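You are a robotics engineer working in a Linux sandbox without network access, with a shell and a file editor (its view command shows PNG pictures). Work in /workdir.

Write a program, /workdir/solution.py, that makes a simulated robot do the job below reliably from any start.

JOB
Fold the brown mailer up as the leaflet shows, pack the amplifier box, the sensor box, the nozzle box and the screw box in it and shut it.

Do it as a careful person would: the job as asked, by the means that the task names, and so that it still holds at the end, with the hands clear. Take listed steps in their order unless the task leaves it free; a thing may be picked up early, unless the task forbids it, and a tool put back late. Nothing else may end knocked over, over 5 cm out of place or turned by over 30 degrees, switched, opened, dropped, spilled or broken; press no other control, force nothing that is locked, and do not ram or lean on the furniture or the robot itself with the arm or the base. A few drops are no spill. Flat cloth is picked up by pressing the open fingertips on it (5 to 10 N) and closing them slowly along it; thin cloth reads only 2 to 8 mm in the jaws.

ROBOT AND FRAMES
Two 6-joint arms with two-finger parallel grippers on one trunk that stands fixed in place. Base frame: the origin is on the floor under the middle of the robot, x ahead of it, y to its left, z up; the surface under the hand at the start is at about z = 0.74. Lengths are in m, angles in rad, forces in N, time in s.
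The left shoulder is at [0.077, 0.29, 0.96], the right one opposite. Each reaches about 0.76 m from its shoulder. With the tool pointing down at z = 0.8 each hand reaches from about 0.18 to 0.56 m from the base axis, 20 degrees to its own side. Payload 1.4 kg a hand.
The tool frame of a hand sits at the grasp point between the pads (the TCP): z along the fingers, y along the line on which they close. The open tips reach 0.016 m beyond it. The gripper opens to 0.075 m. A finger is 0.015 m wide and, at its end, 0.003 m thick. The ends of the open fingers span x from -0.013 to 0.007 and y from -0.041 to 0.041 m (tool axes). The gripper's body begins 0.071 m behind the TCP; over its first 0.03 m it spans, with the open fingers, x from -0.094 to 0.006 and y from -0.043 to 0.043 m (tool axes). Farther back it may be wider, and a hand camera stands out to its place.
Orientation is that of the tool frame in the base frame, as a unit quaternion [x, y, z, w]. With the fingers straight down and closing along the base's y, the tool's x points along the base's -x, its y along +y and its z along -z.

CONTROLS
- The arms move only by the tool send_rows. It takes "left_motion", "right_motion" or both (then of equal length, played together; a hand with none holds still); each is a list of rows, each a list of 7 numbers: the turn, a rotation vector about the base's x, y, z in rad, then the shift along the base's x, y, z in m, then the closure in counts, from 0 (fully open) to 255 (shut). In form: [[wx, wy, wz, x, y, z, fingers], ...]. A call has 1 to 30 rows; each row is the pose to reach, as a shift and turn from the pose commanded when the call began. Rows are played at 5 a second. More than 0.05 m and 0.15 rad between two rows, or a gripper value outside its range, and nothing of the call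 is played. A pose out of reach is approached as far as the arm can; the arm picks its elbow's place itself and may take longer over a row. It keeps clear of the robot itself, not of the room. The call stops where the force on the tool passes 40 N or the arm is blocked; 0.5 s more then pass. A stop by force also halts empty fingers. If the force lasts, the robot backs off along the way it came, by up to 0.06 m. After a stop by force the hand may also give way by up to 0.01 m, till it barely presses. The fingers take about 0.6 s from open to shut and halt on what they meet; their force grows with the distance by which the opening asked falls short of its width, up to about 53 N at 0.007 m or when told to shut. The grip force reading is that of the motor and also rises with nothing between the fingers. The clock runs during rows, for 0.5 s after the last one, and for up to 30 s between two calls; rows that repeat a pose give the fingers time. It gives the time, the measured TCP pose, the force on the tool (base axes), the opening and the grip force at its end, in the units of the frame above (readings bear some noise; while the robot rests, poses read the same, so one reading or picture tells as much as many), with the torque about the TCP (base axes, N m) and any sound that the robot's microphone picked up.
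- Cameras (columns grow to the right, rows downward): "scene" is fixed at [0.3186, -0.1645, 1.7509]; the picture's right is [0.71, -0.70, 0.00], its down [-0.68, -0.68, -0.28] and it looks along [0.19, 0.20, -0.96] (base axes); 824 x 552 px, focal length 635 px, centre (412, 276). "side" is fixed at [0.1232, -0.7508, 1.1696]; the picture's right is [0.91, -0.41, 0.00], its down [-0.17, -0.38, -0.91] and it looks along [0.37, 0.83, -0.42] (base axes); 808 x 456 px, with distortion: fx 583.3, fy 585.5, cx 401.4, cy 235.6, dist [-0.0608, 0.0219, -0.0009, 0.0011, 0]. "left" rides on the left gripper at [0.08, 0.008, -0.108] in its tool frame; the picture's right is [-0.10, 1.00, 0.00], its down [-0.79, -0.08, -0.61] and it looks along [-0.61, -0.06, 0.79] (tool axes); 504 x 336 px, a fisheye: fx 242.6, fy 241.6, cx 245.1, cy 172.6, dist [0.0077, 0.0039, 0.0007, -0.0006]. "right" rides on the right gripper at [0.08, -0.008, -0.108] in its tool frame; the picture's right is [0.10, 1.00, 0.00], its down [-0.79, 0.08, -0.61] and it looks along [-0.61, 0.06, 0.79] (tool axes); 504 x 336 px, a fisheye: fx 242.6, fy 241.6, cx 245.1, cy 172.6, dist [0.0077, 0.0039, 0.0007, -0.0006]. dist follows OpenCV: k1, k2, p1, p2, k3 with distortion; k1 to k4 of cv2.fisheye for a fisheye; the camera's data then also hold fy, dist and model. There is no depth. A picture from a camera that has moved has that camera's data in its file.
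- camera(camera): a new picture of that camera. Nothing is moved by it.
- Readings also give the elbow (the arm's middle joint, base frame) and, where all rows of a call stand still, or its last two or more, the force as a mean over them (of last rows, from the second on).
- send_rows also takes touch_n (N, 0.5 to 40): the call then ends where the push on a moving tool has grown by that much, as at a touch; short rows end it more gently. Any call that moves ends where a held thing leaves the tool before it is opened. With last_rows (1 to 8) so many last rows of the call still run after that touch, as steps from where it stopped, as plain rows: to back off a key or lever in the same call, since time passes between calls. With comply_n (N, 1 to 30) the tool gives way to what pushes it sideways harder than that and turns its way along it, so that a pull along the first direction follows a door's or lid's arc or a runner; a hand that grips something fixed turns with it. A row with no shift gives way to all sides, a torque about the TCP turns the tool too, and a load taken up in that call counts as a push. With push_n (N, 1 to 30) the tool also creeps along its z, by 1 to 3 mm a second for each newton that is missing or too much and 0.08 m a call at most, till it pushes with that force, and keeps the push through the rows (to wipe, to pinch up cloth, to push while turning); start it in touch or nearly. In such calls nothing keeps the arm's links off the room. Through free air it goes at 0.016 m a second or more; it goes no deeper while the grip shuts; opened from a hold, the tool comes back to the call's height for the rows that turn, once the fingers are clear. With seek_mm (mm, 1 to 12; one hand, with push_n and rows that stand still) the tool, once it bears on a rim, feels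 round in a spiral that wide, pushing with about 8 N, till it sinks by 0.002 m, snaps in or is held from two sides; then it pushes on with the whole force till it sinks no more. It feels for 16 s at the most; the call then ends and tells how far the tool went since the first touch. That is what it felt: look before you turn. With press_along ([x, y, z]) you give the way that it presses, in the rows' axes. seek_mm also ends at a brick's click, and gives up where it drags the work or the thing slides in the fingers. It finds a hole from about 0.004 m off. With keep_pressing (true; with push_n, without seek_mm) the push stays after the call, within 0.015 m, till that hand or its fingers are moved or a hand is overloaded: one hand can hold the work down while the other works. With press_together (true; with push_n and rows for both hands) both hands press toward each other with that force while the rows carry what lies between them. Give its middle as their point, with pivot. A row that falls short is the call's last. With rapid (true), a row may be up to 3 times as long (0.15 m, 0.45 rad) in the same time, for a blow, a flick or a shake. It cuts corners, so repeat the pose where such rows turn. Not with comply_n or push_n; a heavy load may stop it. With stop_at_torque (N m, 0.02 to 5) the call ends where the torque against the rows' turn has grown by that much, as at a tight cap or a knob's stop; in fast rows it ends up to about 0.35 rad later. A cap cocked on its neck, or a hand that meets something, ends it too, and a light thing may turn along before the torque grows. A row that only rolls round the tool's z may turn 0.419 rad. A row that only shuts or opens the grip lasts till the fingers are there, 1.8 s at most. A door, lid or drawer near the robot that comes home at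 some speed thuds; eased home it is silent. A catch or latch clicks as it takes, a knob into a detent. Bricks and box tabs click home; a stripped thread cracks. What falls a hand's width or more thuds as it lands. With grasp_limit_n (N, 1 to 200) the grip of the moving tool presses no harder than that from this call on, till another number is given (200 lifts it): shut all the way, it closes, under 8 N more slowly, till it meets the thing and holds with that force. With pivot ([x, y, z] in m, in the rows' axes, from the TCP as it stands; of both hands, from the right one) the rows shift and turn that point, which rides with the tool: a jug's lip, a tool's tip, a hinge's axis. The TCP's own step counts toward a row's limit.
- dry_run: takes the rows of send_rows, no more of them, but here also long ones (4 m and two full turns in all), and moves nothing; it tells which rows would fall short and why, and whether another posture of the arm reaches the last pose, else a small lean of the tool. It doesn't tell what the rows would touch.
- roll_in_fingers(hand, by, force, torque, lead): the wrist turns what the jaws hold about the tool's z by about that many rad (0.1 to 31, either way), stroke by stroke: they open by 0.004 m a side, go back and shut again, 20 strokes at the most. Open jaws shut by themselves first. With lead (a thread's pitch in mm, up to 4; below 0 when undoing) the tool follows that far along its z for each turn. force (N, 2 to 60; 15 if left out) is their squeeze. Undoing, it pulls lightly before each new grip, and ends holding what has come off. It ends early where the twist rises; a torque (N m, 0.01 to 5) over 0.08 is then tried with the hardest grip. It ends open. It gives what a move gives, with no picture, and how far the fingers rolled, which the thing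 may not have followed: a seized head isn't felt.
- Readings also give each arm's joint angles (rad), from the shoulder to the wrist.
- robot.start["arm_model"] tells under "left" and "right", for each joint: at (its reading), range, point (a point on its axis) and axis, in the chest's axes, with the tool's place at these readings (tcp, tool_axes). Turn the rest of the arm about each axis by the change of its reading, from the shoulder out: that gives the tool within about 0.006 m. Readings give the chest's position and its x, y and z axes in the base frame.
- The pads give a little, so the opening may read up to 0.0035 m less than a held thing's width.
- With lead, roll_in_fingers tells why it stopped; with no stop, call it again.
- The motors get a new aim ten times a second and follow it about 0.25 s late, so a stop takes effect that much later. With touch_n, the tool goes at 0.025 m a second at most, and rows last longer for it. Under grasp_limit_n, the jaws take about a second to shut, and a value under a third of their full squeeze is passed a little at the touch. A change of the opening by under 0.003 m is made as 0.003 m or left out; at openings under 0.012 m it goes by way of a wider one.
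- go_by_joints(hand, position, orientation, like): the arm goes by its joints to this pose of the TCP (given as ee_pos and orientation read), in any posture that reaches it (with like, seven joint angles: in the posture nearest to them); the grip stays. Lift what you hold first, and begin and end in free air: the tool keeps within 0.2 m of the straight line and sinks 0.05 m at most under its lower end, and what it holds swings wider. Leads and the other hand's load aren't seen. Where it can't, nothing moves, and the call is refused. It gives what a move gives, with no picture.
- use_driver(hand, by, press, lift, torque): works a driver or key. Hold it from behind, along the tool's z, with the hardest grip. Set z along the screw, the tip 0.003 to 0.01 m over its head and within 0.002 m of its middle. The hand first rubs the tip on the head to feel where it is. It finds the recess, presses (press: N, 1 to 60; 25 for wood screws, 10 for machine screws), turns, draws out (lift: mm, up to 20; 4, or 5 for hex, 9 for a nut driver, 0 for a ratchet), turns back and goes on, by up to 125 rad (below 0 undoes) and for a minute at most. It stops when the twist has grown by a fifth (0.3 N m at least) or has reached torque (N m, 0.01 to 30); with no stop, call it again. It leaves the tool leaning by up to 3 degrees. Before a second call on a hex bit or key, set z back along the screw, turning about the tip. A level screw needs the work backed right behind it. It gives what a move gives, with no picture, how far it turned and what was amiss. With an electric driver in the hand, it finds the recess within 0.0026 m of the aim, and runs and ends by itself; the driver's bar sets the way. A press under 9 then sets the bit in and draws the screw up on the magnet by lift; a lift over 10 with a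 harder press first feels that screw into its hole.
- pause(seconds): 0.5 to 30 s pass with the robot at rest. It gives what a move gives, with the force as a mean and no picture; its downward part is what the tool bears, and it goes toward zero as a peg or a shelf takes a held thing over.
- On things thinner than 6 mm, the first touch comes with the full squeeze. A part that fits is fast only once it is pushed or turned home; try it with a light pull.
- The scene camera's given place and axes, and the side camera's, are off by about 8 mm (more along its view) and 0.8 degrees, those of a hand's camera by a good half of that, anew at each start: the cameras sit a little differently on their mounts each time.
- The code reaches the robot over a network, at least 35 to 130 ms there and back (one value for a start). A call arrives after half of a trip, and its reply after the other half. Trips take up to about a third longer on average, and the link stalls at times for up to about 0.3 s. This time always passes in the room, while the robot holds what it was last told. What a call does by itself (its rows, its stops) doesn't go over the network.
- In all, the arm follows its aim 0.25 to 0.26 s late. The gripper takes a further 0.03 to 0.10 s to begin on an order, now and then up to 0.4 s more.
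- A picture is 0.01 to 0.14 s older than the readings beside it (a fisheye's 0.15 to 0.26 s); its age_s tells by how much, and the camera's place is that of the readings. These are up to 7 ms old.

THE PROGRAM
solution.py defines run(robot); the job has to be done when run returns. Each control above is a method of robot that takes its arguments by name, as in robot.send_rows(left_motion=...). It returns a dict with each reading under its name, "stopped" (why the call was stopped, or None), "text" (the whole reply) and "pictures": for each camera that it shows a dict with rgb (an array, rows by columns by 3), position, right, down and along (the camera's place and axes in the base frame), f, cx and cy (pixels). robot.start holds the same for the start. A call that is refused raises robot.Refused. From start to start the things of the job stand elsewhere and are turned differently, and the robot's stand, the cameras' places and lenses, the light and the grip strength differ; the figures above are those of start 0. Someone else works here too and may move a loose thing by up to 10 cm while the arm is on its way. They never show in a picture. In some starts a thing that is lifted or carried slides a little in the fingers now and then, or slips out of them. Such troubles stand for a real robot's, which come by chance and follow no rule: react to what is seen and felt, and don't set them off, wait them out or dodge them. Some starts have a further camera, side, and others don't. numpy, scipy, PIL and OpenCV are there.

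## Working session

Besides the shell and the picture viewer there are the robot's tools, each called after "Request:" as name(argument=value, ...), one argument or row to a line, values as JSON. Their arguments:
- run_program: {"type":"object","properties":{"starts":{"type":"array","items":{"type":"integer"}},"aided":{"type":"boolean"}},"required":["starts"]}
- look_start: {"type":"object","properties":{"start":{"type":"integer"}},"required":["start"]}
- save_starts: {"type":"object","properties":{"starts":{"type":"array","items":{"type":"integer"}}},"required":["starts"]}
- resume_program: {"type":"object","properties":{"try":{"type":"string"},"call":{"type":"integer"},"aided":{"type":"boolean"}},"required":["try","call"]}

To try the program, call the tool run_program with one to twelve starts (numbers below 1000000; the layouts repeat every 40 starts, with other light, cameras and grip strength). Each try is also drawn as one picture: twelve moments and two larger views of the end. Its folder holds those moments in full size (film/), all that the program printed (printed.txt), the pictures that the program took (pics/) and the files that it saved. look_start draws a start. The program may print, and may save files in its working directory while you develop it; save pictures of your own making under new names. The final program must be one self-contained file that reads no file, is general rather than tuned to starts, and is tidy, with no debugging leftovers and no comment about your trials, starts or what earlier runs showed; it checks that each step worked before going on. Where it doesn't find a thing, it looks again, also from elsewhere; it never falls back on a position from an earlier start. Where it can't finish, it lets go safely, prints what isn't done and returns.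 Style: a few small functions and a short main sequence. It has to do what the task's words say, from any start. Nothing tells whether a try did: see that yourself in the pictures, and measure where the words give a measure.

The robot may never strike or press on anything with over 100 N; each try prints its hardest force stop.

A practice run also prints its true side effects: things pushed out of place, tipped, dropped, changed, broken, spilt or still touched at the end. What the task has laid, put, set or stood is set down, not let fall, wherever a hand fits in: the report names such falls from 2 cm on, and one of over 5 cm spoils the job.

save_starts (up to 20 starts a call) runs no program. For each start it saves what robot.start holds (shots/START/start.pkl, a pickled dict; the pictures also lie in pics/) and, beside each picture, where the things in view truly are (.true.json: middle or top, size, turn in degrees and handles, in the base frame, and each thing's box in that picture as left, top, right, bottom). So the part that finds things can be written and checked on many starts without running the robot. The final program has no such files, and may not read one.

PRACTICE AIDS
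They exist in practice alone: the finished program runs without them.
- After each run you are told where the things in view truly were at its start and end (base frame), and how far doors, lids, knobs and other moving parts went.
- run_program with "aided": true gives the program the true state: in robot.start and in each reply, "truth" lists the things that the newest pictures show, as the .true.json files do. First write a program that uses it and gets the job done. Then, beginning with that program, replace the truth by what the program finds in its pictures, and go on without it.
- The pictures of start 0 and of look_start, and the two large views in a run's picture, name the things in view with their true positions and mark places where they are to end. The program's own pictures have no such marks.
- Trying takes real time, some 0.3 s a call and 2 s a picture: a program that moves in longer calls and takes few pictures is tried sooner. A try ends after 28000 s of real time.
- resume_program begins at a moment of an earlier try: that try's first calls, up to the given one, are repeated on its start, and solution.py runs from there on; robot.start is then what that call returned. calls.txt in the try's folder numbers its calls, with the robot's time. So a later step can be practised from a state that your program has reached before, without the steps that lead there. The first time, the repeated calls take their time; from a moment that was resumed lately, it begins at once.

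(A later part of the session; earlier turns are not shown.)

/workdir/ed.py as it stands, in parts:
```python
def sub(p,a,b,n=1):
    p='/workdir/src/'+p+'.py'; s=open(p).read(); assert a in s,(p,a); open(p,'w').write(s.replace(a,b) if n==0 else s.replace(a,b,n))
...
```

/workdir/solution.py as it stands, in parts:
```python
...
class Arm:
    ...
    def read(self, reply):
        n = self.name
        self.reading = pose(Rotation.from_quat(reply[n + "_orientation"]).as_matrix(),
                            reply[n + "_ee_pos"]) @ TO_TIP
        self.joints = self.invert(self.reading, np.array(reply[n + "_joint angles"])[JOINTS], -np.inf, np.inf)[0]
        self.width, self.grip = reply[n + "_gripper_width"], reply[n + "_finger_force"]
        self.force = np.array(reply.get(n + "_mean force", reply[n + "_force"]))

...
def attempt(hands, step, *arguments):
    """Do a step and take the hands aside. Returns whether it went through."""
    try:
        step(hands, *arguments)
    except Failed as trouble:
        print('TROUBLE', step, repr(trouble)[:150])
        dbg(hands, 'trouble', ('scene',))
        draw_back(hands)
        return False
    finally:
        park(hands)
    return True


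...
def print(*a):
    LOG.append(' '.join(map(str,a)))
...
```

```bash
cd /workdir && cat src/i_pack.py src/j_close.py src/k_main.py
```

```text
# ---------------------------------------------------------------- the small boxes

# For each box: how it is turned in the hand, the hand's lean, and its way in as u, v and height in mm.
# On its way the sensor box pushes the amplifier box aside.
SLOTS = {"amplifier": (0, 28, [(0, 34, 18), (2, 34, 0)]),
         "sensor": (90, 36, [(10, -23, 18), (10, -23, 6), (12, -12, 6), (12, -1, 6), (27, -2, 4), (27, -2, 0)]),
         "nozzle": (0, 28, [(2, -57, 20), (2, -57, 9), (2, -47, 7), (2, -47, 0)]),
         "screw": (90, 19, [(-14, 0, 24), (-19, 0, 0)])}
GRIP_HEIGHT = 3


def by_joints(arm, T, start=None):
    """Waypoints for a long way through free air, on which no joint winds up against its stop."""
    first, last = arm.solve(arm.goal if start is None else start)[0], arm.solve(T, arm.home)[0]
    ends = [arm.forward(q) for q in (first, last)]
    shares = np.linspace(0, 1, 2 + int(np.abs(last - first).max() / 0.3))[1:-1]
    return [pose(arm.forward(first + t * (last - first))[:3, :3], between(*ends, t)[:3, 3]) for t in shares] + [T]


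def reaches(arm, T, margin):
    near = np.linalg.norm(apply(T, [-0.044, 0, -0.18]) - arm.points[1]) < 0.57 - 0.15 * margin
    return near and all(reach_margin(arm, above(T, height)) > margin for height in (0, 80))


def hold(turned_by, lean):
    """A hand's pose in a box's frame."""
    return at(turned(np.eye(4), turned_by), 0, 0, GRIP_HEIGHT, 0, lean, 0)


def span(name, turned_by):
    return MM * SIZES[name][turned_by % 180 == 0]


def packing_holds(name):
    turned_by, lean, _ = SLOTS[name]
    return [(turned_by + flip, lean) for flip in (0, 180)]


def any_holds(name):
    turns = [SLOTS[name][0] + by for by in (0, 180, 90, 270) if span(name, SLOTS[name][0] + by) < 0.06]
    return [(turned_by, lean) for lean in (28, 10, 45, 56) for turned_by in turns]


def grips(hands, box, holds, skews=(0,), margins=(0.15,)):
    """The arms that reach a box with one of these holds, the nearer one first. A box that is
    taken askew turns straight between the fingers."""
    arms = sorted(hands.both, key=lambda arm: -arm.side * box[1, 3])
    for skew, margin, arm, held in product(skews, margins, arms, holds):
        if reaches(arm, turned(box, skew) @ hold(*held), margin):
            yield arm, held, turned(box, skew) @ hold(*held)


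def holds(arm, width):
    """Whether the fingers hold a box of this width, or one that stands on its side."""
    return arm.opening == SHUT and min(abs(arm.width - width), abs(arm.width - BOX_HEIGHT)) < 0.005


def take_box(hands, eye, arm, name, box, grip, width):
    """Pick a box up, if it is still there when the hand arrives."""
    hands.travel({arm: [(arm.goal, min(OPEN, width + 0.03))] + by_joints(arm, above(grip, 80)) + [above(grip, 45)]})
    score, seen = find_box(eye.view(arm), eye.table, name, box[:2, 3] - 0.02, box[:2, 3] + 0.02)
    print('   hand sees', name, '%.2f' % score, (seen[:2, 3] - box[:2, 3]) / MM)
    check(score > 0.45 and gap(seen, box)[0] < 0.014, "the box has been moved")
    grip = shifted(grip, 0.35 * (seen - box)[:3, 3])
    hands.move({arm: [above(grip, 30), above(grip, 20), above(grip, 10), above(grip, 4), grip]})
    hands.move({arm: [SHUT, grip, grip, grip]}, grasp_limit_n=22)
    check(holds(arm, width), "the fingers have missed the box")
    hands.move({arm: [above(grip, 80)]}, carrying=True)


def put_box(hands, arm, width, way, via):
    """Carry a box to the beginning of a way down, follow that and let go."""
    for T in (*via, above(way[0], 62)):
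        hands.travel({arm: by_joints(arm, T)}, carrying=True)
        check(holds(arm, width), "the box has slipped out")
    hands.move({arm: [above(way[0], 25)]}, speed=0.1, carrying=True)
    hands.move({arm: [*way, 1.5 * DOWN]}, speed=0.045, carrying=True)
    arm.opening = arm.width - 0.002
    hands.move({arm: [width + 0.005, (way[-1], SLACK), above(way[-1], 14), above(way[-1], 85)]}, grasp_limit_n=200)


def straight_down(T):
    return [above(T, 18), T]


def move_box(hands, eye, arm, name, box, grip, width, way, via=()):
    """Take a box and put it down elsewhere. If the way is barred, it goes back to where it was."""
    try:
        take_box(hands, eye, arm, name, box, grip, width)
        put_box(hands, arm, width, way, via)
    finally:
        if holds(arm, width):
            put_box(hands, arm, width, straight_down(grip), [at_least(arm.goal, 0.09), *via])
    for T in via:
        hands.travel({arm: [T]})


def outline(place, corners):
    return apply(place, np.c_[corners, np.zeros(len(corners))])[:, :2]


def rectangle(place, first, last, half):
    return outline(place, MM * np.array([(first, half), (last, half), (last, -half), (first, -half)]))


def busy_zones(blank, sideways, upright):
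    """The parts of the table over which the mailer or the hands pass while it is folded."""
    zones = [outline(pose(between(blank, sideways, t)[:3, :3], between(blank, sideways, min(1, t + ahead))[:3, 3]), OUTLINE)
             for t in np.linspace(0, 1, 10) for ahead in (0, 0.3)]
    zones += [rectangle(between(sideways, upright, t), -90, 90, 220) for t in np.linspace(0, 1, 5)]
    zones += [rectangle(sideways, -200, 340, 55), rectangle(shifted(sideways, [0.055, 0, 0]), -255, 0, 75)]
    return zones + [rectangle(upright, -70, 70, 320), rectangle(upright, 0, 300, 150)]


def room(zones, point):
    return -max(within(zone, point) for zone in zones)


def parking_places(eye, zones, name, boxes):
    """Spots on the table that are clear of the zones and of the other boxes, the best first."""
    low, high = eye.table
    middle = flat(high[0], (low[1] + high[1]) / 2, 0)
    zones = zones + [rectangle(middle, -20, 300, 200)]
    spots = []
    for spot in product(np.arange(low[0] + 0.06, high[0] + 0.1, 0.02), np.arange(low[1] + 0.055, high[1] - 0.05, 0.02)):
        free = min([room(zones, np.array(spot))] + [np.linalg.norm(box[:2, 3] - spot) - radius(other) - 0.01
                                                   for other, box in boxes.items() if other != name]) - radius(name)
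        if free > -0.02:
            spots.append((0.05 * np.linalg.norm(boxes[name][:2, 3] - spot) - min(free, 0.02), spot))
    return [spot for _, spot in sorted(spots)]


def set_aside(hands, eye, name, box, spots):
    """Move a box to the first of these spots that the hand reaches and from where it can be packed."""
    options = list(islice(grips(hands, box, any_holds(name), (0, 15, -15, 30, -30), (0.12, 0.05)), 4))
    for spot, (arm, held, grip), yaw in product(spots, options, (0, 40, -40)):
        goal = flat(*spot, np.radians(yaw - held[0]))
        if (arm.side * spot[1] > -0.15 and reaches(arm, goal @ hold(*held), 0.12)
                and any(grips(hands, goal, packing_holds(name), margins=(0.2,)))):
            print('park', name, arm.name, np.array(spot) / MM)
            return attempt(hands, move_box, eye, arm, name, box, grip, span(name, held[0]), straight_down(goal @ hold(*held)))
    raise Failed(f"there is no place for the {name} box")


def in_the_way(hands, zones, boxes):
    return [name for name, box in boxes.items() if room(zones, box[:2, 3]) < radius(name)
            or not any(grips(hands, box, packing_holds(name)))]


def stow(hands, eye, mailer, name, box):
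    """Put a box in its place in the mailer, or first to where the hand can take it as it has to."""
    for arm, held, grip in grips(hands, box, packing_holds(name), (0, 15, -15), (0.15, 0.06)):
        way = [at(mailer.place, u, v, CARD / MM + GRIP_HEIGHT + height, 0, held[1], 0) for u, v, height in SLOTS[name][2]]
        via = pose(way[0][:3, :3], apply(mailer.place, [-0.015, 0.23 * arm.side, 0.1]))
        return attempt(hands, move_box, eye, arm, name, box, grip, span(name, held[0]), way, [via])
    boxes = eye.boxes(list(SLOTS)[list(SLOTS).index(name):]) | {name: box}
    set_aside(hands, eye, name, box, parking_places(eye, [rectangle(mailer.place, -100, 300, 170)], name, boxes))
    return False


# ---------------------------------------------------------------- wings, flap and lid

def sideways(mailer, side, inward, forward, yaw=90):
    """The attitude of a hand that comes from one side, with its closing line across the front wall."""
    return mailer.place[:3, :3] @ turn([0, -np.radians(forward), 0]) @ attitude(-yaw * side, inward, -90 * side)


def near_finger(shape, panel, spot, R, side, opening, force):
    """A waypoint on which the finger nearer to the robot pushes a panel on, and into the jaws once it is past upright."""
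    push = force * shape.bent({panel: min(shape.angles[panel], 95)}).normal(panel)
    return pose(R, shape.point(panel, *spot) + R[:, 1] * side * opening * MM / 2), opening * MM, push


def front_grip(mailer, side, lean, v, z):
    return pose(sideways(mailer, side, lean, 0), apply(mailer.place, MM * np.array([-54, v * side, z])))


def way_off(T, opening):
    return [SLACK, opening, above(back_off(T, 40), 15), above(back_off(T, 150), 40)]


def hold_front(hands, mailer, arm):
    T = front_grip(mailer, arm.side, 57, 48, 47)
    hands.travel({arm: [(above(back_off(T, 130), 60), 0.03), above(back_off(T, 20), 40)]})
    arm.way_out = way_off(T, 0.025)
    hands.move({arm: [T, SHUT, T, T, 12 * DOWN]}, speed=0.08)
    check_pinch(arm)


def hold_corner(hands, mailer, arm):
    """Take the front wall anew, so near its end that the tuck flap can pass the hand."""
    T = front_grip(mailer, arm.side, 63, 65, 55)
    arm.way_out = way_off(T, 0.014)
    hands.move({arm: [SLACK, 0.018, above(T, 2), (T, 3 * DOWN), T, SHUT, T, T, 10 * DOWN]}, speed=0.05)


# The lid's angle and the wing's or flap's, the opening, the hand's lean inward and forward, its yaw, and the push.
WING = [(-18, 25, 70, 58, -5, 90, 0), (-18, 55, 63, 58, -5, 90, 1), (-18, 80, 49, 58, -8, 90, 3.5), (-20, 105, 51, 58, -10, 90, 5),
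        (-20, 125, 43, 58, -12, 90, 7.5), (-20, 138, 40, 58, -13, 90, 8.5), (-18, 155, 22, 58, -14, 90, 6), (-16, 178, 2, 58, -14, 90, 2)]
WING_BACK = [(-14, 150, 32, 58, -14, 90, 0), (-16, 110, 62, 58, -10, 90, 0), (-18, 70, 62, 58, -5, 90, 0)]
WRENCH = [(-26, 28, 2), (-32, 55, 4), (-38, 80, 5), (-42, 104, 5)]
FLAP = [(-30, 35, 60, 30, 15, 90, 0), (-5, 60, 70, 30, 12, 90, 2), (6, 74, 75, 30, 4, 90, 4.5), (10, 88, 72, 30, -5, 90, 6)]


def lid_path(mailer, side, panel, spot, rows):
    return [near_finger(mailer.bent({"lid": lid, panel: angle}), panel, spot, sideways(mailer, side, *attitude_), side, opening, force)
            for lid, angle, opening, *attitude_, force in rows]


def wing_grip(mailer, side, lid, angle):
    shape, wing = mailer.bent({"lid": lid, ("wing", side): angle}), ("wing", side)
    R = shape.frame(wing)[:3, :3] @ turn([0, np.pi / 2, 0]) @ attitude(-90 * side, 55, -90 * side)
    return pose(R, shape.point(wing, 156, 97 * side, 1.5))


def bend_wing(hands, mailer, arm):
    """Pinch a wing and wrench it round, so that it stays about half folded."""
    grip = lambda lid, angle: wing_grip(mailer, arm.side, lid, angle)
    seen = mailer.angles["wing", arm.side]
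    first, last = grip(mailer.angles["lid"], min(seen, 60)), grip(-18, 60)
    hands.travel({arm: [(above(back_off(first, 130), 20), OPEN), back_off(first, 60)]})
    hands.move({arm: [first, 0.03, SHUT, first, *[grip(-18, angle) for angle in (20, 45, 70, 92, 112) if angle > seen]]})
    dbg(hands, 'wrenched', ('side', arm.name))
    hands.move({arm: [grip(-18, 85), last, 0.045, back_off(last, 75)]})


def flatten_wing(hands, mailer, arm):
    """Pinch a half folded wing flat on the lid, from where it springs back to a right angle."""
    side = arm.side
    path, back = (lid_path(mailer, side, ("wing", side), (168, 118 * side), rows) for rows in (WING, WING_BACK))
    first, last = path[0][0], back[-1][0]
    hands.travel({arm: [(back_off(first, 50), 0.07)]})
    hands.move({arm: path + [SLACK] * 4}, speed=0.08)
    dbg(hands, 'flat', arms=[arm])
    pinched = arm.grip > 3 and arm.width < 0.005 and np.linalg.norm((arm.true_pose() - arm.goal)[:3, 3] @ arm.goal[:3, 1]) < 0.018
    hands.move({arm: back + [back_off(last, 60), above(back_off(last, 130), 40)]})
    check(pinched, "the wing was not between the fingers")


def squared(mailer):
    """The mailer with upright walls and the lid's slope as it was seen."""
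    return mailer.bent({"front": 90, "back": 90, "lid": mailer.angles["back"] + mailer.angles["lid"] - 90})


def fold_wing(hands, mailer, arm):
    mailer, holder = squared(mailer), hands.other(arm)
    hold_front(hands, mailer, holder)
    bend_wing(hands, mailer, arm)
    flatten_wing(hands, mailer, arm)
    leave(hands, holder)


def bend_flap(hands, mailer, arm):
    """Pinch the tuck flap and wrench it round, so that it stays about half folded."""
    def grip(lid, flap, force=0):
        shape, R = mailer.bent({"lid": lid, "flap": flap}), sideways(mailer, arm.side, np.interp(flap, [28, 104], [40, 30]), np.clip(lid + flap, 7, 62))
        return pose(R, shape.point("flap", 232, 33 * arm.side, 1.5)), -force * shape.normal("lid")

    first, last = grip(mailer.angles["lid"], mailer.angles["flap"])[0], grip(-32, 60)[0]
    hands.travel({arm: [(above(back_off(first, 90), 10), OPEN), back_off(first, 60)]})
    hands.move({arm: [first, 0.03, SHUT, *[grip(*row) for row in WRENCH]]})
    dbg(hands, 'wrenched')
    check_pinch(arm)
    hands.move({arm: [(last, SLACK), 0.05, back_off(last, 70)]})


def v_grip(mailer, side, lid, flap):
    """The pose and opening with which the fingertips hold lid and flap in a V, and the lid's frame."""
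    shape, R = mailer.bent({"lid": lid, "flap": flap}), sideways(mailer, side, 30, 0.8 * (lid - 29))
    tip, across = shape.point("flap", 254, 30 * side), side * R[:, 1]
    opening = (shape.point("lid", 217, 0) - tip) @ shape.normal("lid") / (across @ shape.normal("lid"))
    return pose(R, tip + across * opening / 2 - 0.004 * R[:, 0]), opening, shape.frame("lid")


def form_v(hands, mailer, arm):
    """Pull the flap down and pinch it against the lid, in a V so narrow that it cannot slip out."""
    path = lid_path(mailer, arm.side, "flap", (254, 30 * arm.side), FLAP)
    hands.travel({arm: [(above(path[0][0], 45), 0.06)]})
    hands.move({arm: path}, speed=0.08)
    dbg(hands, 'pulled')
    steps = [v_grip(mailer, arm.side, *angles) for angles in ((15, 104), (19, 120), (22, 136))]
    keep_up(hands, arm, steps, (-4, 0, 0), (-11, 0, -3), (0, 0, 10))
    dbg(hands, 'V')
    hands.move({arm: [along(steps[-1][2], -3, 0, 3)]})


def push_down_path(mailer, side):
    """The path on which the finger on the flap lets go and the other one pushes the lid shut."""
    path = []
    for lid, opening, forward, force in ((71, 43, 22, 4), (73, 56, 2, 5), (82, 62, -12, 6), (90, 62, -14, 8), (90, 62, -14, 12)):
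        shape, R = mailer.bent({"lid": lid}), sideways(mailer, side, 25, forward)
        finger = shape.point("lid", 178, 30 * side)
        path.append((pose(R, finger - R[:, 1] * side * opening * MM / 2), opening * MM, force * shape.normal("lid")))
    return path


def shut_lid(hands, mailer, arm):
    """Swing the lid down with its flap held in, till that is behind the front wall."""
    mailer, holder = squared(mailer), hands.other(arm)
    hold_front(hands, mailer, holder)
    bend_flap(hands, mailer, arm)
    hold_corner(hands, mailer, holder)
    form_v(hands, mailer, arm)
    swing = [v_grip(mailer, arm.side, lid, 135) for lid in range(30, 71, 10)]
    keep_up(hands, arm, swing[:4], (-3, 0, 2), (-4, 0, 0), (-2, 0, 5.5))
    dbg(hands, 'half')
    leave(hands, holder)
    dbg(hands, 'left')
    keep_up(hands, arm, swing[4:], (-2, 0, 4), (-4, 0, 0), (-2, 0, 5.5))
    dbg(hands, 'in')
    check(arm.grip > 1, "lid and flap are not between the fingers")
    hands.move({arm: push_down_path(mailer, arm.side)}, speed=0.05)
    dbg(hands, 'shut')
    hands.pause(10)
    hands.move({arm: [SLACK, above(arm.goal, 10)]}, speed=0.03)
    hands.move({arm: [(above(arm.goal, 25), OPEN), above(arm.goal, 120)]})


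def press_lid(hands, mailer, arm):
    T = at(mailer.place, -30, 0, 61, -90 * arm.side, 20, -90 * arm.side)
    follow(hands, {arm: press_path(T, 12 * DOWN)}, 0.05)
    dbg(hands, 'pressed')
    hands.pause(10)
    hands.move({arm: [SLACK, above(T, 10)]}, speed=0.03)


# ---------------------------------------------------------------- the job

def pair(name, degrees):
    return {(name, side): degrees for side in (1, -1)}


def ears(side, front=90, back=90):
    return {("front ear", side): front, ("back ear", side): back}


def side_wall(side, outer=90, top=90, inner=90):
    return {("outer", side): outer, ("top", side): top, ("inner", side): inner}


FLAT = {}
BACK_UP = {"back": 95, "lid": -23} | pair("back ear", -44)
WALLS_UP = BACK_UP | {"front": 97} | pair("front ear", -44)
EARS_IN = {"front": 90, "back": 90, "lid": -22} | ears(1) | ears(-1)
OPEN_BOX = EARS_IN | side_wall(1) | side_wall(-1)
WINGS_IN = OPEN_BOX | pair("wing", 90)


def work(hands, eye, mailer, step, arguments, shapes, upright=False, from_side=False, tolerance=28):
    """Do a step till the mailer is seen in the first of these shapes. The others are those
    that it may have if the step fails; the last is the one that it had before."""
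    folded = [name for name, angle in shapes[0].items() if angle - shapes[-1].get(name, 0) > 30]
    for _ in range(4):
        if upright:
            mailer = lay_upright(hands, eye, mailer, shapes[::-1])
        check(mailer.place[0, 3] > eye.table[0][0] + 0.05, "the mailer lies too near the table's edge")
        done = attempt(hands, step, mailer, *arguments)
        mailer = eye.mailer(mailer.place, *shapes, from_side=from_side)
        if done and all(mailer.angles[name] > shapes[0][name] - tolerance for name in folded):
            return mailer
    raise Failed("it does not stay folded")


def make_room(hands, eye, mailer):
    """Set aside the boxes that lie where the mailer is folded."""
    zones, moved = busy_zones(mailer.place, *eye.places), set()
    for _ in range(12):
        boxes = eye.boxes(SLOTS)
        check(len(boxes) == len(SLOTS), "not all boxes were found")
        names = [name for name in in_the_way(hands, zones, boxes) if name not in moved or room(zones, boxes[name][:2, 3]) < 0]
        if not names:
            return eye.mailer(mailer.place, FLAT)
        name, box = names[0], boxes[names[0]]
        for_other_hand = eye.places[1][0, 3] + 0.03, -0.08 * np.sign(box[1, 3])
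        if set_aside(hands, eye, name, box, parking_places(eye, zones, name, boxes) + [for_other_hand]):
            moved.add(name)
    raise Failed("the boxes are still in the way")


def lay_sideways(hands, eye, mailer):
    """Drag the blank to its first work place, turning it by 50 degrees at a time."""
    place = eye.places[0]
    for _ in range(12):
        if np.less(gap(mailer.place, place), [0.018, 0.08]).all():
            return mailer
        goal = between(mailer.place, place, min(1, np.radians(50) / (gap(mailer.place, place)[1] + 1e-9)))
        attempt(hands, stroke, mailer.place, goal, eye.table[0][0] + 0.02)
        mailer = eye.mailer(between(mailer.place, goal, 0.66), FLAT)
    raise Failed("the blank does not follow the fingers")


def lay_upright(hands, eye, mailer, shapes):
    """Carry the mailer to its second work place, unless it lies there."""
    place = eye.places[1]
    for _ in range(4):
        if np.less(gap(mailer.place, place), [0.03, 0.2]).all():
            return mailer
        done = attempt(hands, carry, mailer, place, lid_and_front_hand(hands, mailer)[0])
        mailer = eye.mailer(place if done else mailer.place, *shapes)
    raise Failed("the mailer could not be carried")


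def raise_back(hands, eye, mailer):
    return work(hands, eye, mailer, fold_back, [], [BACK_UP, {"back": 35, "lid": 10}, FLAT])


def raise_front(hands, eye, mailer):
    shapes = [WALLS_UP, BACK_UP | {"front": 40}, BACK_UP]
    mailer = work(hands, eye, mailer, start_front, [], shapes[1:], tolerance=17)
    return work(hands, eye, mailer, fold_front, [], shapes)


def turn_ears_in(hands, eye, mailer):
    before = WALLS_UP | {"front": 82, "back": 82}
    mailer = lay_upright(hands, eye, mailer, [WALLS_UP])
    for arm in hands.both:
        shapes = [before | ears(arm.side, *angles) for angles in product((90, -44), repeat=2)]
        mailer, before = work(hands, eye, mailer, fold_ears, [arm], shapes, upright=True), shapes[0]
    return mailer


def roll_sides(hands, eye, mailer):
    before = EARS_IN
    for arm in (hands.right, hands.left):
        shapes = [before | side_wall(arm.side, *angles) for angles in ((90, 90, 90), (45, 45, 20), (12, 4, 12))]
        mailer, before = work(hands, eye, mailer, roll_side, [arm, hands.clicks], shapes, upright=True), shapes[0]
    return mailer


def pack_box(hands, eye, mailer, name):
    put = False
    for _ in range(5):
        box = eye.boxes([name], 0.7 if put else 0.6).get(name)
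        check(put or box is not None, f"the {name} box was not found")
        if box is None or within(rectangle(mailer.place, -54, 54, 90), box[:2, 3]) > 0:
            return mailer
        put = stow(hands, eye, mailer, name, box)
        mailer = eye.mailer(mailer.place, OPEN_BOX, OPEN_BOX | {"lid": 5})
        if eye.packed(mailer, name):
            return mailer
    raise Failed(f"the {name} box could not be put in")


def pack(hands, eye, mailer):
    mailer = lay_upright(hands, eye, mailer, [OPEN_BOX])
    for name in SLOTS:
        mailer = pack_box(hands, eye, mailer, name)
    return mailer


def turn_wings_in(hands, eye, mailer):
    before = OPEN_BOX
    for arm in (hands.right, hands.left):
        shapes = [before | {("wing", arm.side): angle} for angle in (90, 50, 0)]
        mailer, before = work(hands, eye, mailer, fold_wing, [arm], shapes, tolerance=16), shapes[0]
    return mailer


def shut(hands, eye, mailer):
    shapes = [WINGS_IN | {"lid": lid, "flap": flap} for lid, flap in ((90, 90), (77, 99), (48, 58), (15, 58), (-20, 58), (-22, 0))]
    mailer = work(hands, eye, mailer, shut_lid, [hands.left], shapes, from_side=True, tolerance=22)
    return work(hands, eye, mailer, press_lid, [hands.left], shapes, from_side=True, tolerance=5)


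STEPS = {"making room": make_room, "turning the blank": lay_sideways, "the back wall": raise_back,
         "the front wall": raise_front, "the ears": turn_ears_in, "the side walls": roll_sides,
         "packing the boxes": pack, "the lid's wings": turn_wings_in, "shutting the lid": shut}


def run(robot):
    hands, undone = Hands(robot), dict(STEPS)
    try:
        view, blank = calibrate(hands)
        eye, mailer = Eye(hands, view, blank), Mailer(blank)
        for name, step in STEPS.items():
            mailer = step(hands, eye, mailer)
            del undone[name]
        print("The mailer is folded, packed and shut.")
    except Failed as trouble:
        with suppress(Failed):
            draw_back(hands)
            park(hands)
        print(f"Gave up: {trouble}. Not done: {', '.join(undone)}.")
```

```bash
cd /workdir && cp -r src src_ctx20a && cat ed.py && cat undef.py && python3 - <<'EOF'
from ed import *
sub('d_calib',"""        print('TROUBLE', step, repr(trouble)[:150])
""","""        print('TROUBLE', step, repr(trouble)[:150])
        print(f"A step did not go through: {trouble}.")
""")
EOF
cat > mkfinal.py <<'EOF'
import glob,re
parts=[open(f).read().strip('\n') for f in sorted(glob.glob('/workdir/src/[a-z]_*.py'))]
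s='\n\n\n'.join(parts)+'\n'
s=''.join(l for l in s.splitlines(True) if not re.match(r"\s*(dbg\w*\(|print\(')",l))
compile(s,'s','exec'); open('/workdir/solution.py','w').write(s)
print(len(s.splitlines()),'lines; longest',max(map(len,s.splitlines())))
EOF
python3 mkfinal.py && python3 undef.py solution.py; awk 'length>125{print FILENAME":"FNR": "length}' src/[a-z]_*.py; python3 -m pyflakes solution.py 2>&1 | head; grep -n "^# ---" solution.py
```

```text
def sub(p,a,b,n=1):
    p='/workdir/src/'+p+'.py'; s=open(p).read(); assert a in s,(p,a); open(p,'w').write(s.replace(a,b) if n==0 else s.replace(a,b,n))
def cut(p,a,b,new):
    p='/workdir/src/'+p+'.py'; s=open(p).read(); i=s.index(a); j=s.index(b,i) if b else len(s); open(p,'w').write(s[:i]+new+s[j:])
# crude undefined-name / unused-definition check
import ast,builtins,sys,symtable,re
s=open(sys.argv[1]).read(); t=symtable.symtable(s,'s','exec'); top={x.get_name() for x in t.get_symbols() if x.is_assigned() or x.is_imported()}
used=set()
def walk(t):
    for x in t.get_symbols():
        if x.is_global() and x.is_referenced():
            used.add(x.get_name())
            if x.get_name() not in top and not hasattr(builtins,x.get_name()): print('undefined',x.get_name(),'in',t.get_name())
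    for c in t.get_children(): walk(c)
walk(t); print('unused',sorted(top-used))
1891 lines; longest 152
unused ['LABEL_DOWN', 'run', 'wrap']
src/e_model.py:11: 126
src/f_look.py:44: 142
src/f_look.py:239: 132
src/g_fold.py:43: 129
src/g_fold.py:148: 130
src/g_fold.py:166: 126
src/g_fold.py:178: 129
src/g_fold.py:214: 126
src/h_sides.py:60: 129
src/h_sides.py:73: 132
src/h_sides.py:117: 131
src/i_pack.py:143: 126
src/j_close.py:40: 131
src/j_close.py:41: 138
src/j_close.py:48: 135
src/j_close.py:77: 130
src/j_close.py:98: 152
src/j_close.py:132: 129
src/k_main.py:46: 126
src/k_main.py:136: 131
python3.13: No module named pyflakes
42:# ---------------------------------------------------------------- geometry
115:# ---------------------------------------------------------------- arms
366:# ---------------------------------------------------------------- cameras
415:# ---------------------------------------------------------------- the flat blank
504:# ---------------------------------------------------------------- calibration
691:# ---------------------------------------------------------------- the mailer's panels
758:# ---------------------------------------------------------------- finding things
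1008:# ---------------------------------------------------------------- folding
1125:# ---------------------------------------------------------------- back and front wall, lid to one side
1279:# ---------------------------------------------------------------- ears and side walls, lid away from the robot
1421:# ---------------------------------------------------------------- the small boxes
1579:# ---------------------------------------------------------------- wings, flap and lid
1735:# ---------------------------------------------------------------- the job
```

```bash
cd /workdir && awk 'length>120{print FILENAME":"FNR": "$0}' src/[a-z]_*.py | sed 's/src\///'; python3 - <<'EOF'
import ast,symtable
s=open('/workdir/solution.py').read(); t=symtable.symtable(s,'s','exec'); top={x.get_name() for x in t.get_symbols() if x.is_assigned()}
def walk(t):
    for c in t.get_children():
        if str(c.get_type()).lower().endswith('function'):
            sh=[x.get_name() for x in c.get_symbols() if x.is_local() and x.get_name() in top]
            if sh: print('shadow',c.get_name(),sh)
        walk(c)
walk(t)
tree=ast.parse(s)
for f in ast.walk(tree):
    if isinstance(f,ast.FunctionDef):
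        st={n.id for n in ast.walk(f) if isinstance(n,ast.Name) and isinstance(n.ctx,ast.Store)}|{a.arg for a in f.args.args}
        ld={n.id for n in ast.walk(f) if isinstance(n,ast.Name) and isinstance(n.ctx,ast.Load)}
        u=st-ld-{'_','self'}
        if u: print('unused in',f.name,u)
        if f.end_lineno-f.lineno>24: print('long',f.name,f.end_lineno-f.lineno)
EOF
```

```text
b_arm.py:239:         parts = max(int(np.ceil(max(d / 0.042, a / 0.14, 1e-6))) for d, a in (gap(last[arm][0], row[arm][0]) for arm in row))
e_model.py:11:         "front": ("floor", (-54, 0), (-1, 0), mirrored([(-101.5, 0.1), (-104, 6.5), (-111.7, 9.5), (-111.7, 90), (-54, 90)])),
f_look.py:35:     return np.log(cv2.GaussianBlur(rgb, (0, 0), 0.7) + 8) @ np.float32([[0.3, 0.7, -0.6], [0.3, 0, 1.2], [0.3, -0.7, -0.6]])
f_look.py:44:     shown *= np.outer(x + stretch * (xs - x) > near + 0.005, np.abs(y + stretch * (ys - y) - (left + right) / 2) < (left - right) / 2 - 0.005)
f_look.py:71:             score, box = match(box[:2, 3] - 0.005, box[:2, 3] + 0.005, MM, yaw_of(box) + np.radians(np.arange(-12, 13, 1.5)))
f_look.py:239:             matches = {name: find_box(view, self.table, name, low, high + [0.1, 0], GREY, POSTURES if name in names else [LABEL_UP])
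g_fold.py:41:     rise = [(hand(shape, -2), squeeze * unit((hinge - shape.point(panel, *spot)) * [1, 1, 0.6])) for shape in shapes[1:]]
g_fold.py:43:         follow(hands, {arm: [(above(hand(first, 7), 50), opening, SLACK), *landing(hand(first, 7)), press * DOWN, hand(first, 7),
g_fold.py:148:     steps = [(pose(inward(mailer, arm, np.interp(angle, [85, 135], [60, 45])), shape.point(wall, *spot)), SHUT, shape.frame(wall))
g_fold.py:166:     edge_lift(hands, arm, inward(mailer, arm, 7), shapes, "flap", (270, 0), mailer.point("back", 54, 0, 1.5), 10.5, speed=0.1)
g_fold.py:178:     hands.move({arm: [(swung(8, 12)[0], 0.015), SHUT, swung(10, 14, 0), swung(25, 15), swung(45, 15), swung(75, 12)]}, speed=0.1)
g_fold.py:214:     return [wall_arc(mailer, arm, "front", (-54 - radius, 30 * arm.side), [(angle, 60, 0, 0)])[0] for radius, angle in places]
g_fold.py:220:     grip = pose(turn(mailer.place[:3, 1] * np.radians(slope)) @ facing(mailer, 0, 10, 0), mailer.point("flap", 240, 0, 1.5))
g_fold.py:222:     hands.travel({lifter: [(above(back_off(grip, 50), 20), OPEN)], arm: [(*under_front(mailer, arm, (110, 25))[0], SHUT)]})
g_fold.py:258:     follow(hands, {arm: [(*under_front(mailer, arm, (110, 22))[0], SHUT), *under_front(mailer, arm, (85, 12), (46, 15))]})
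h_sides.py:37:     hands.move({arm: [(aside(mailer, first, side, 210, 110), SHUT), aside(mailer, first, side, 170, 40), first]}, speed=0.15)
h_sides.py:60:         hands.move({arm: [(aside(mailer, first, side, 200, 110), SHUT), aside(mailer, first, side, 140, 50), first]}, speed=0.15)
h_sides.py:73:         shapes = [rolled(mailer, side, a - min(0.3 * a, 8), 2 * min(0.3 * a, 8)) for a in (0, 4, 9, 15, 22, 30, 38, 46) if a <= top]
h_sides.py:80: HOOK = [(2, 0, 0, 66, 0, 52, 5, 0), (2, 0, 0, 40, 0, 54, 5, 0), (6, 0, 0, 18, 0, 56, 8, 0), (20, 3, 6, 18, 0, 58, 10, 2),
h_sides.py:117:     hands.move({arm: [(hand(18, 32, 40), 0.042, SLACK), hand(42, 28, 52), hand(42, 19, 52)], hands.other(arm): [0.04]}, speed=0.05)
i_pack.py:110:     zones = [outline(pose(between(blank, sideways, t)[:3, :3], between(blank, sideways, min(1, t + ahead))[:3, 3]), OUTLINE)
i_pack.py:143:             return attempt(hands, move_box, eye, arm, name, box, grip, span(name, held[0]), straight_down(goal @ hold(*held)))
i_pack.py:155:         way = [at(mailer.place, u, v, CARD / MM + GRIP_HEIGHT + height, 0, held[1], 0) for u, v, height in SLOTS[name][2]]
j_close.py:11:     """A waypoint on which the finger nearer to the robot pushes a panel on, and into the jaws once it is past upright."""
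j_close.py:40: WING = [(-18, 25, 70, 58, -5, 90, 0), (-18, 55, 63, 58, -5, 90, 1), (-18, 80, 49, 58, -8, 90, 3.5), (-20, 105, 51, 58, -10, 90, 5),
j_close.py:41:         (-20, 125, 43, 58, -12, 90, 7.5), (-20, 138, 40, 58, -13, 90, 8.5), (-18, 155, 22, 58, -14, 90, 6), (-16, 178, 2, 58, -14, 90, 2)]
j_close.py:44: FLAP = [(-30, 35, 60, 30, 15, 90, 0), (-5, 60, 70, 30, 12, 90, 2), (6, 74, 75, 30, 4, 90, 4.5), (10, 88, 72, 30, -5, 90, 6)]
j_close.py:48:     return [near_finger(mailer.bent({"lid": lid, panel: angle}), panel, spot, sideways(mailer, side, *attitude_), side, opening, force)
j_close.py:64:     hands.move({arm: [first, 0.03, SHUT, first, *[grip(-18, angle) for angle in (20, 45, 70, 92, 112) if angle > seen]]})
j_close.py:77:     pinched = arm.grip > 3 and arm.width < 0.005 and np.linalg.norm((arm.true_pose() - arm.goal)[:3, 3] @ arm.goal[:3, 1]) < 0.018
j_close.py:98:         shape, R = mailer.bent({"lid": lid, "flap": flap}), sideways(mailer, arm.side, np.interp(flap, [28, 104], [40, 30]), np.clip(lid + flap, 7, 62))
j_close.py:132:     for lid, opening, forward, force in ((71, 43, 22, 4), (73, 56, 2, 5), (82, 62, -12, 6), (90, 62, -14, 8), (90, 62, -14, 12)):
k_main.py:46:         names = [name for name in in_the_way(hands, zones, boxes) if name not in moved or room(zones, boxes[name][:2, 3]) < 0]
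k_main.py:136:     shapes = [WINGS_IN | {"lid": lid, "flap": flap} for lid, flap in ((90, 90), (77, 99), (48, 58), (15, 58), (-20, 58), (-22, 0))]
shadow unit ['v']
shadow flat ['x', 'y']
shadow square ['u', 'v']
shadow __init__ ['name']
shadow genexpr ['name']
shadow picture ['name']
shadow project ['x', 'y', 'z']
shadow plan ['z', 'x', 'y']
shadow nudge ['x']
shadow rim_points ['along']
shadow rim_hits ['facing', 'along']
shadow fit_outline ['reaches']
shadow lambda ['x']
shadow slide ['x']
shadow find_blank ['corners']
shadow find_apex ['v']
shadow lambda ['x']
shadow fit_arms ['x']
shadow residuals ['x']
shadow mirrored ['u', 'v']
shadow panel_table ['name', 'outline', 'side', 'u', 'v']
shadow crease ['name']
shadow __init__ ['name']
shadow frame ['name']
shadow solids ['name', 'corners']
shadow point ['name', 'u', 'v', 'z']
shadow outward ['name']
shadow normal ['name']
shadow radius ['name']
shadow box_picture ['name', 'corners']
shadow box_plan ['x', 'y', 'z']
shadow match_box ['name']
shadow find_box ['name']
shadow find_table ['x', 'y']
shadow work_places ['side', 'y']
shadow cover ['corners']
shadow fit_mailer ['ears', 'x', 'name']
shadow shape ['x', 'name']
shadow score ['x']
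shadow __init__ ['corners']
shadow boxes ['x', 'name']
shadow packed ['name']
shadow at ['x', 'y', 'z']
shadow edge_lift ['panel', 'inward']
shadow touch ['panel', 'drag']
shadow wall_arc ['drag']
shadow genexpr ['u']
shadow fold_back ['hold', 'u']
shadow under_front ['radius']
shadow hold_inside ['u']
shadow start_front ['name']
shadow astride ['side', 'inward']
shadow aside ['side', 'v', 'z', 'u']
shadow fold_ear ['name', 'side']
shadow fold_ears ['name']
shadow right_walls ['side']
shadow rolled ['side']
shadow lift_side ['side']
shadow side_path ['side']
shadow hand ['u', 'z']
shadow roll_side ['side']
shadow span ['name']
shadow packing_holds ['name']
shadow any_holds ['name']
shadow grips ['holds']
shadow take_box ['name']
shadow move_box ['name']
shadow outline ['corners']
shadow busy_zones ['sideways']
shadow parking_places ['name']
shadow set_aside ['name']
shadow in_the_way ['name']
shadow stow ['name', 'u', 'v']
shadow sideways ['side', 'inward']
shadow near_finger ['panel', 'side']
shadow front_grip ['side', 'v', 'z']
shadow lid_path ['side', 'panel']
shadow wing_grip ['side']
shadow flatten_wing ['side']
shadow v_grip ['side']
shadow push_down_path ['side']
shadow pair ['name', 'side']
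shadow ears ['side']
shadow side_wall ['side']
shadow work ['name']
shadow genexpr ['name']
shadow make_room ['name']
shadow pack_box ['name']
shadow pack ['name']
shadow run ['name']
long fit_arms 26
long fit_mailer 34
long play 33
unused in packed {'box'}
```

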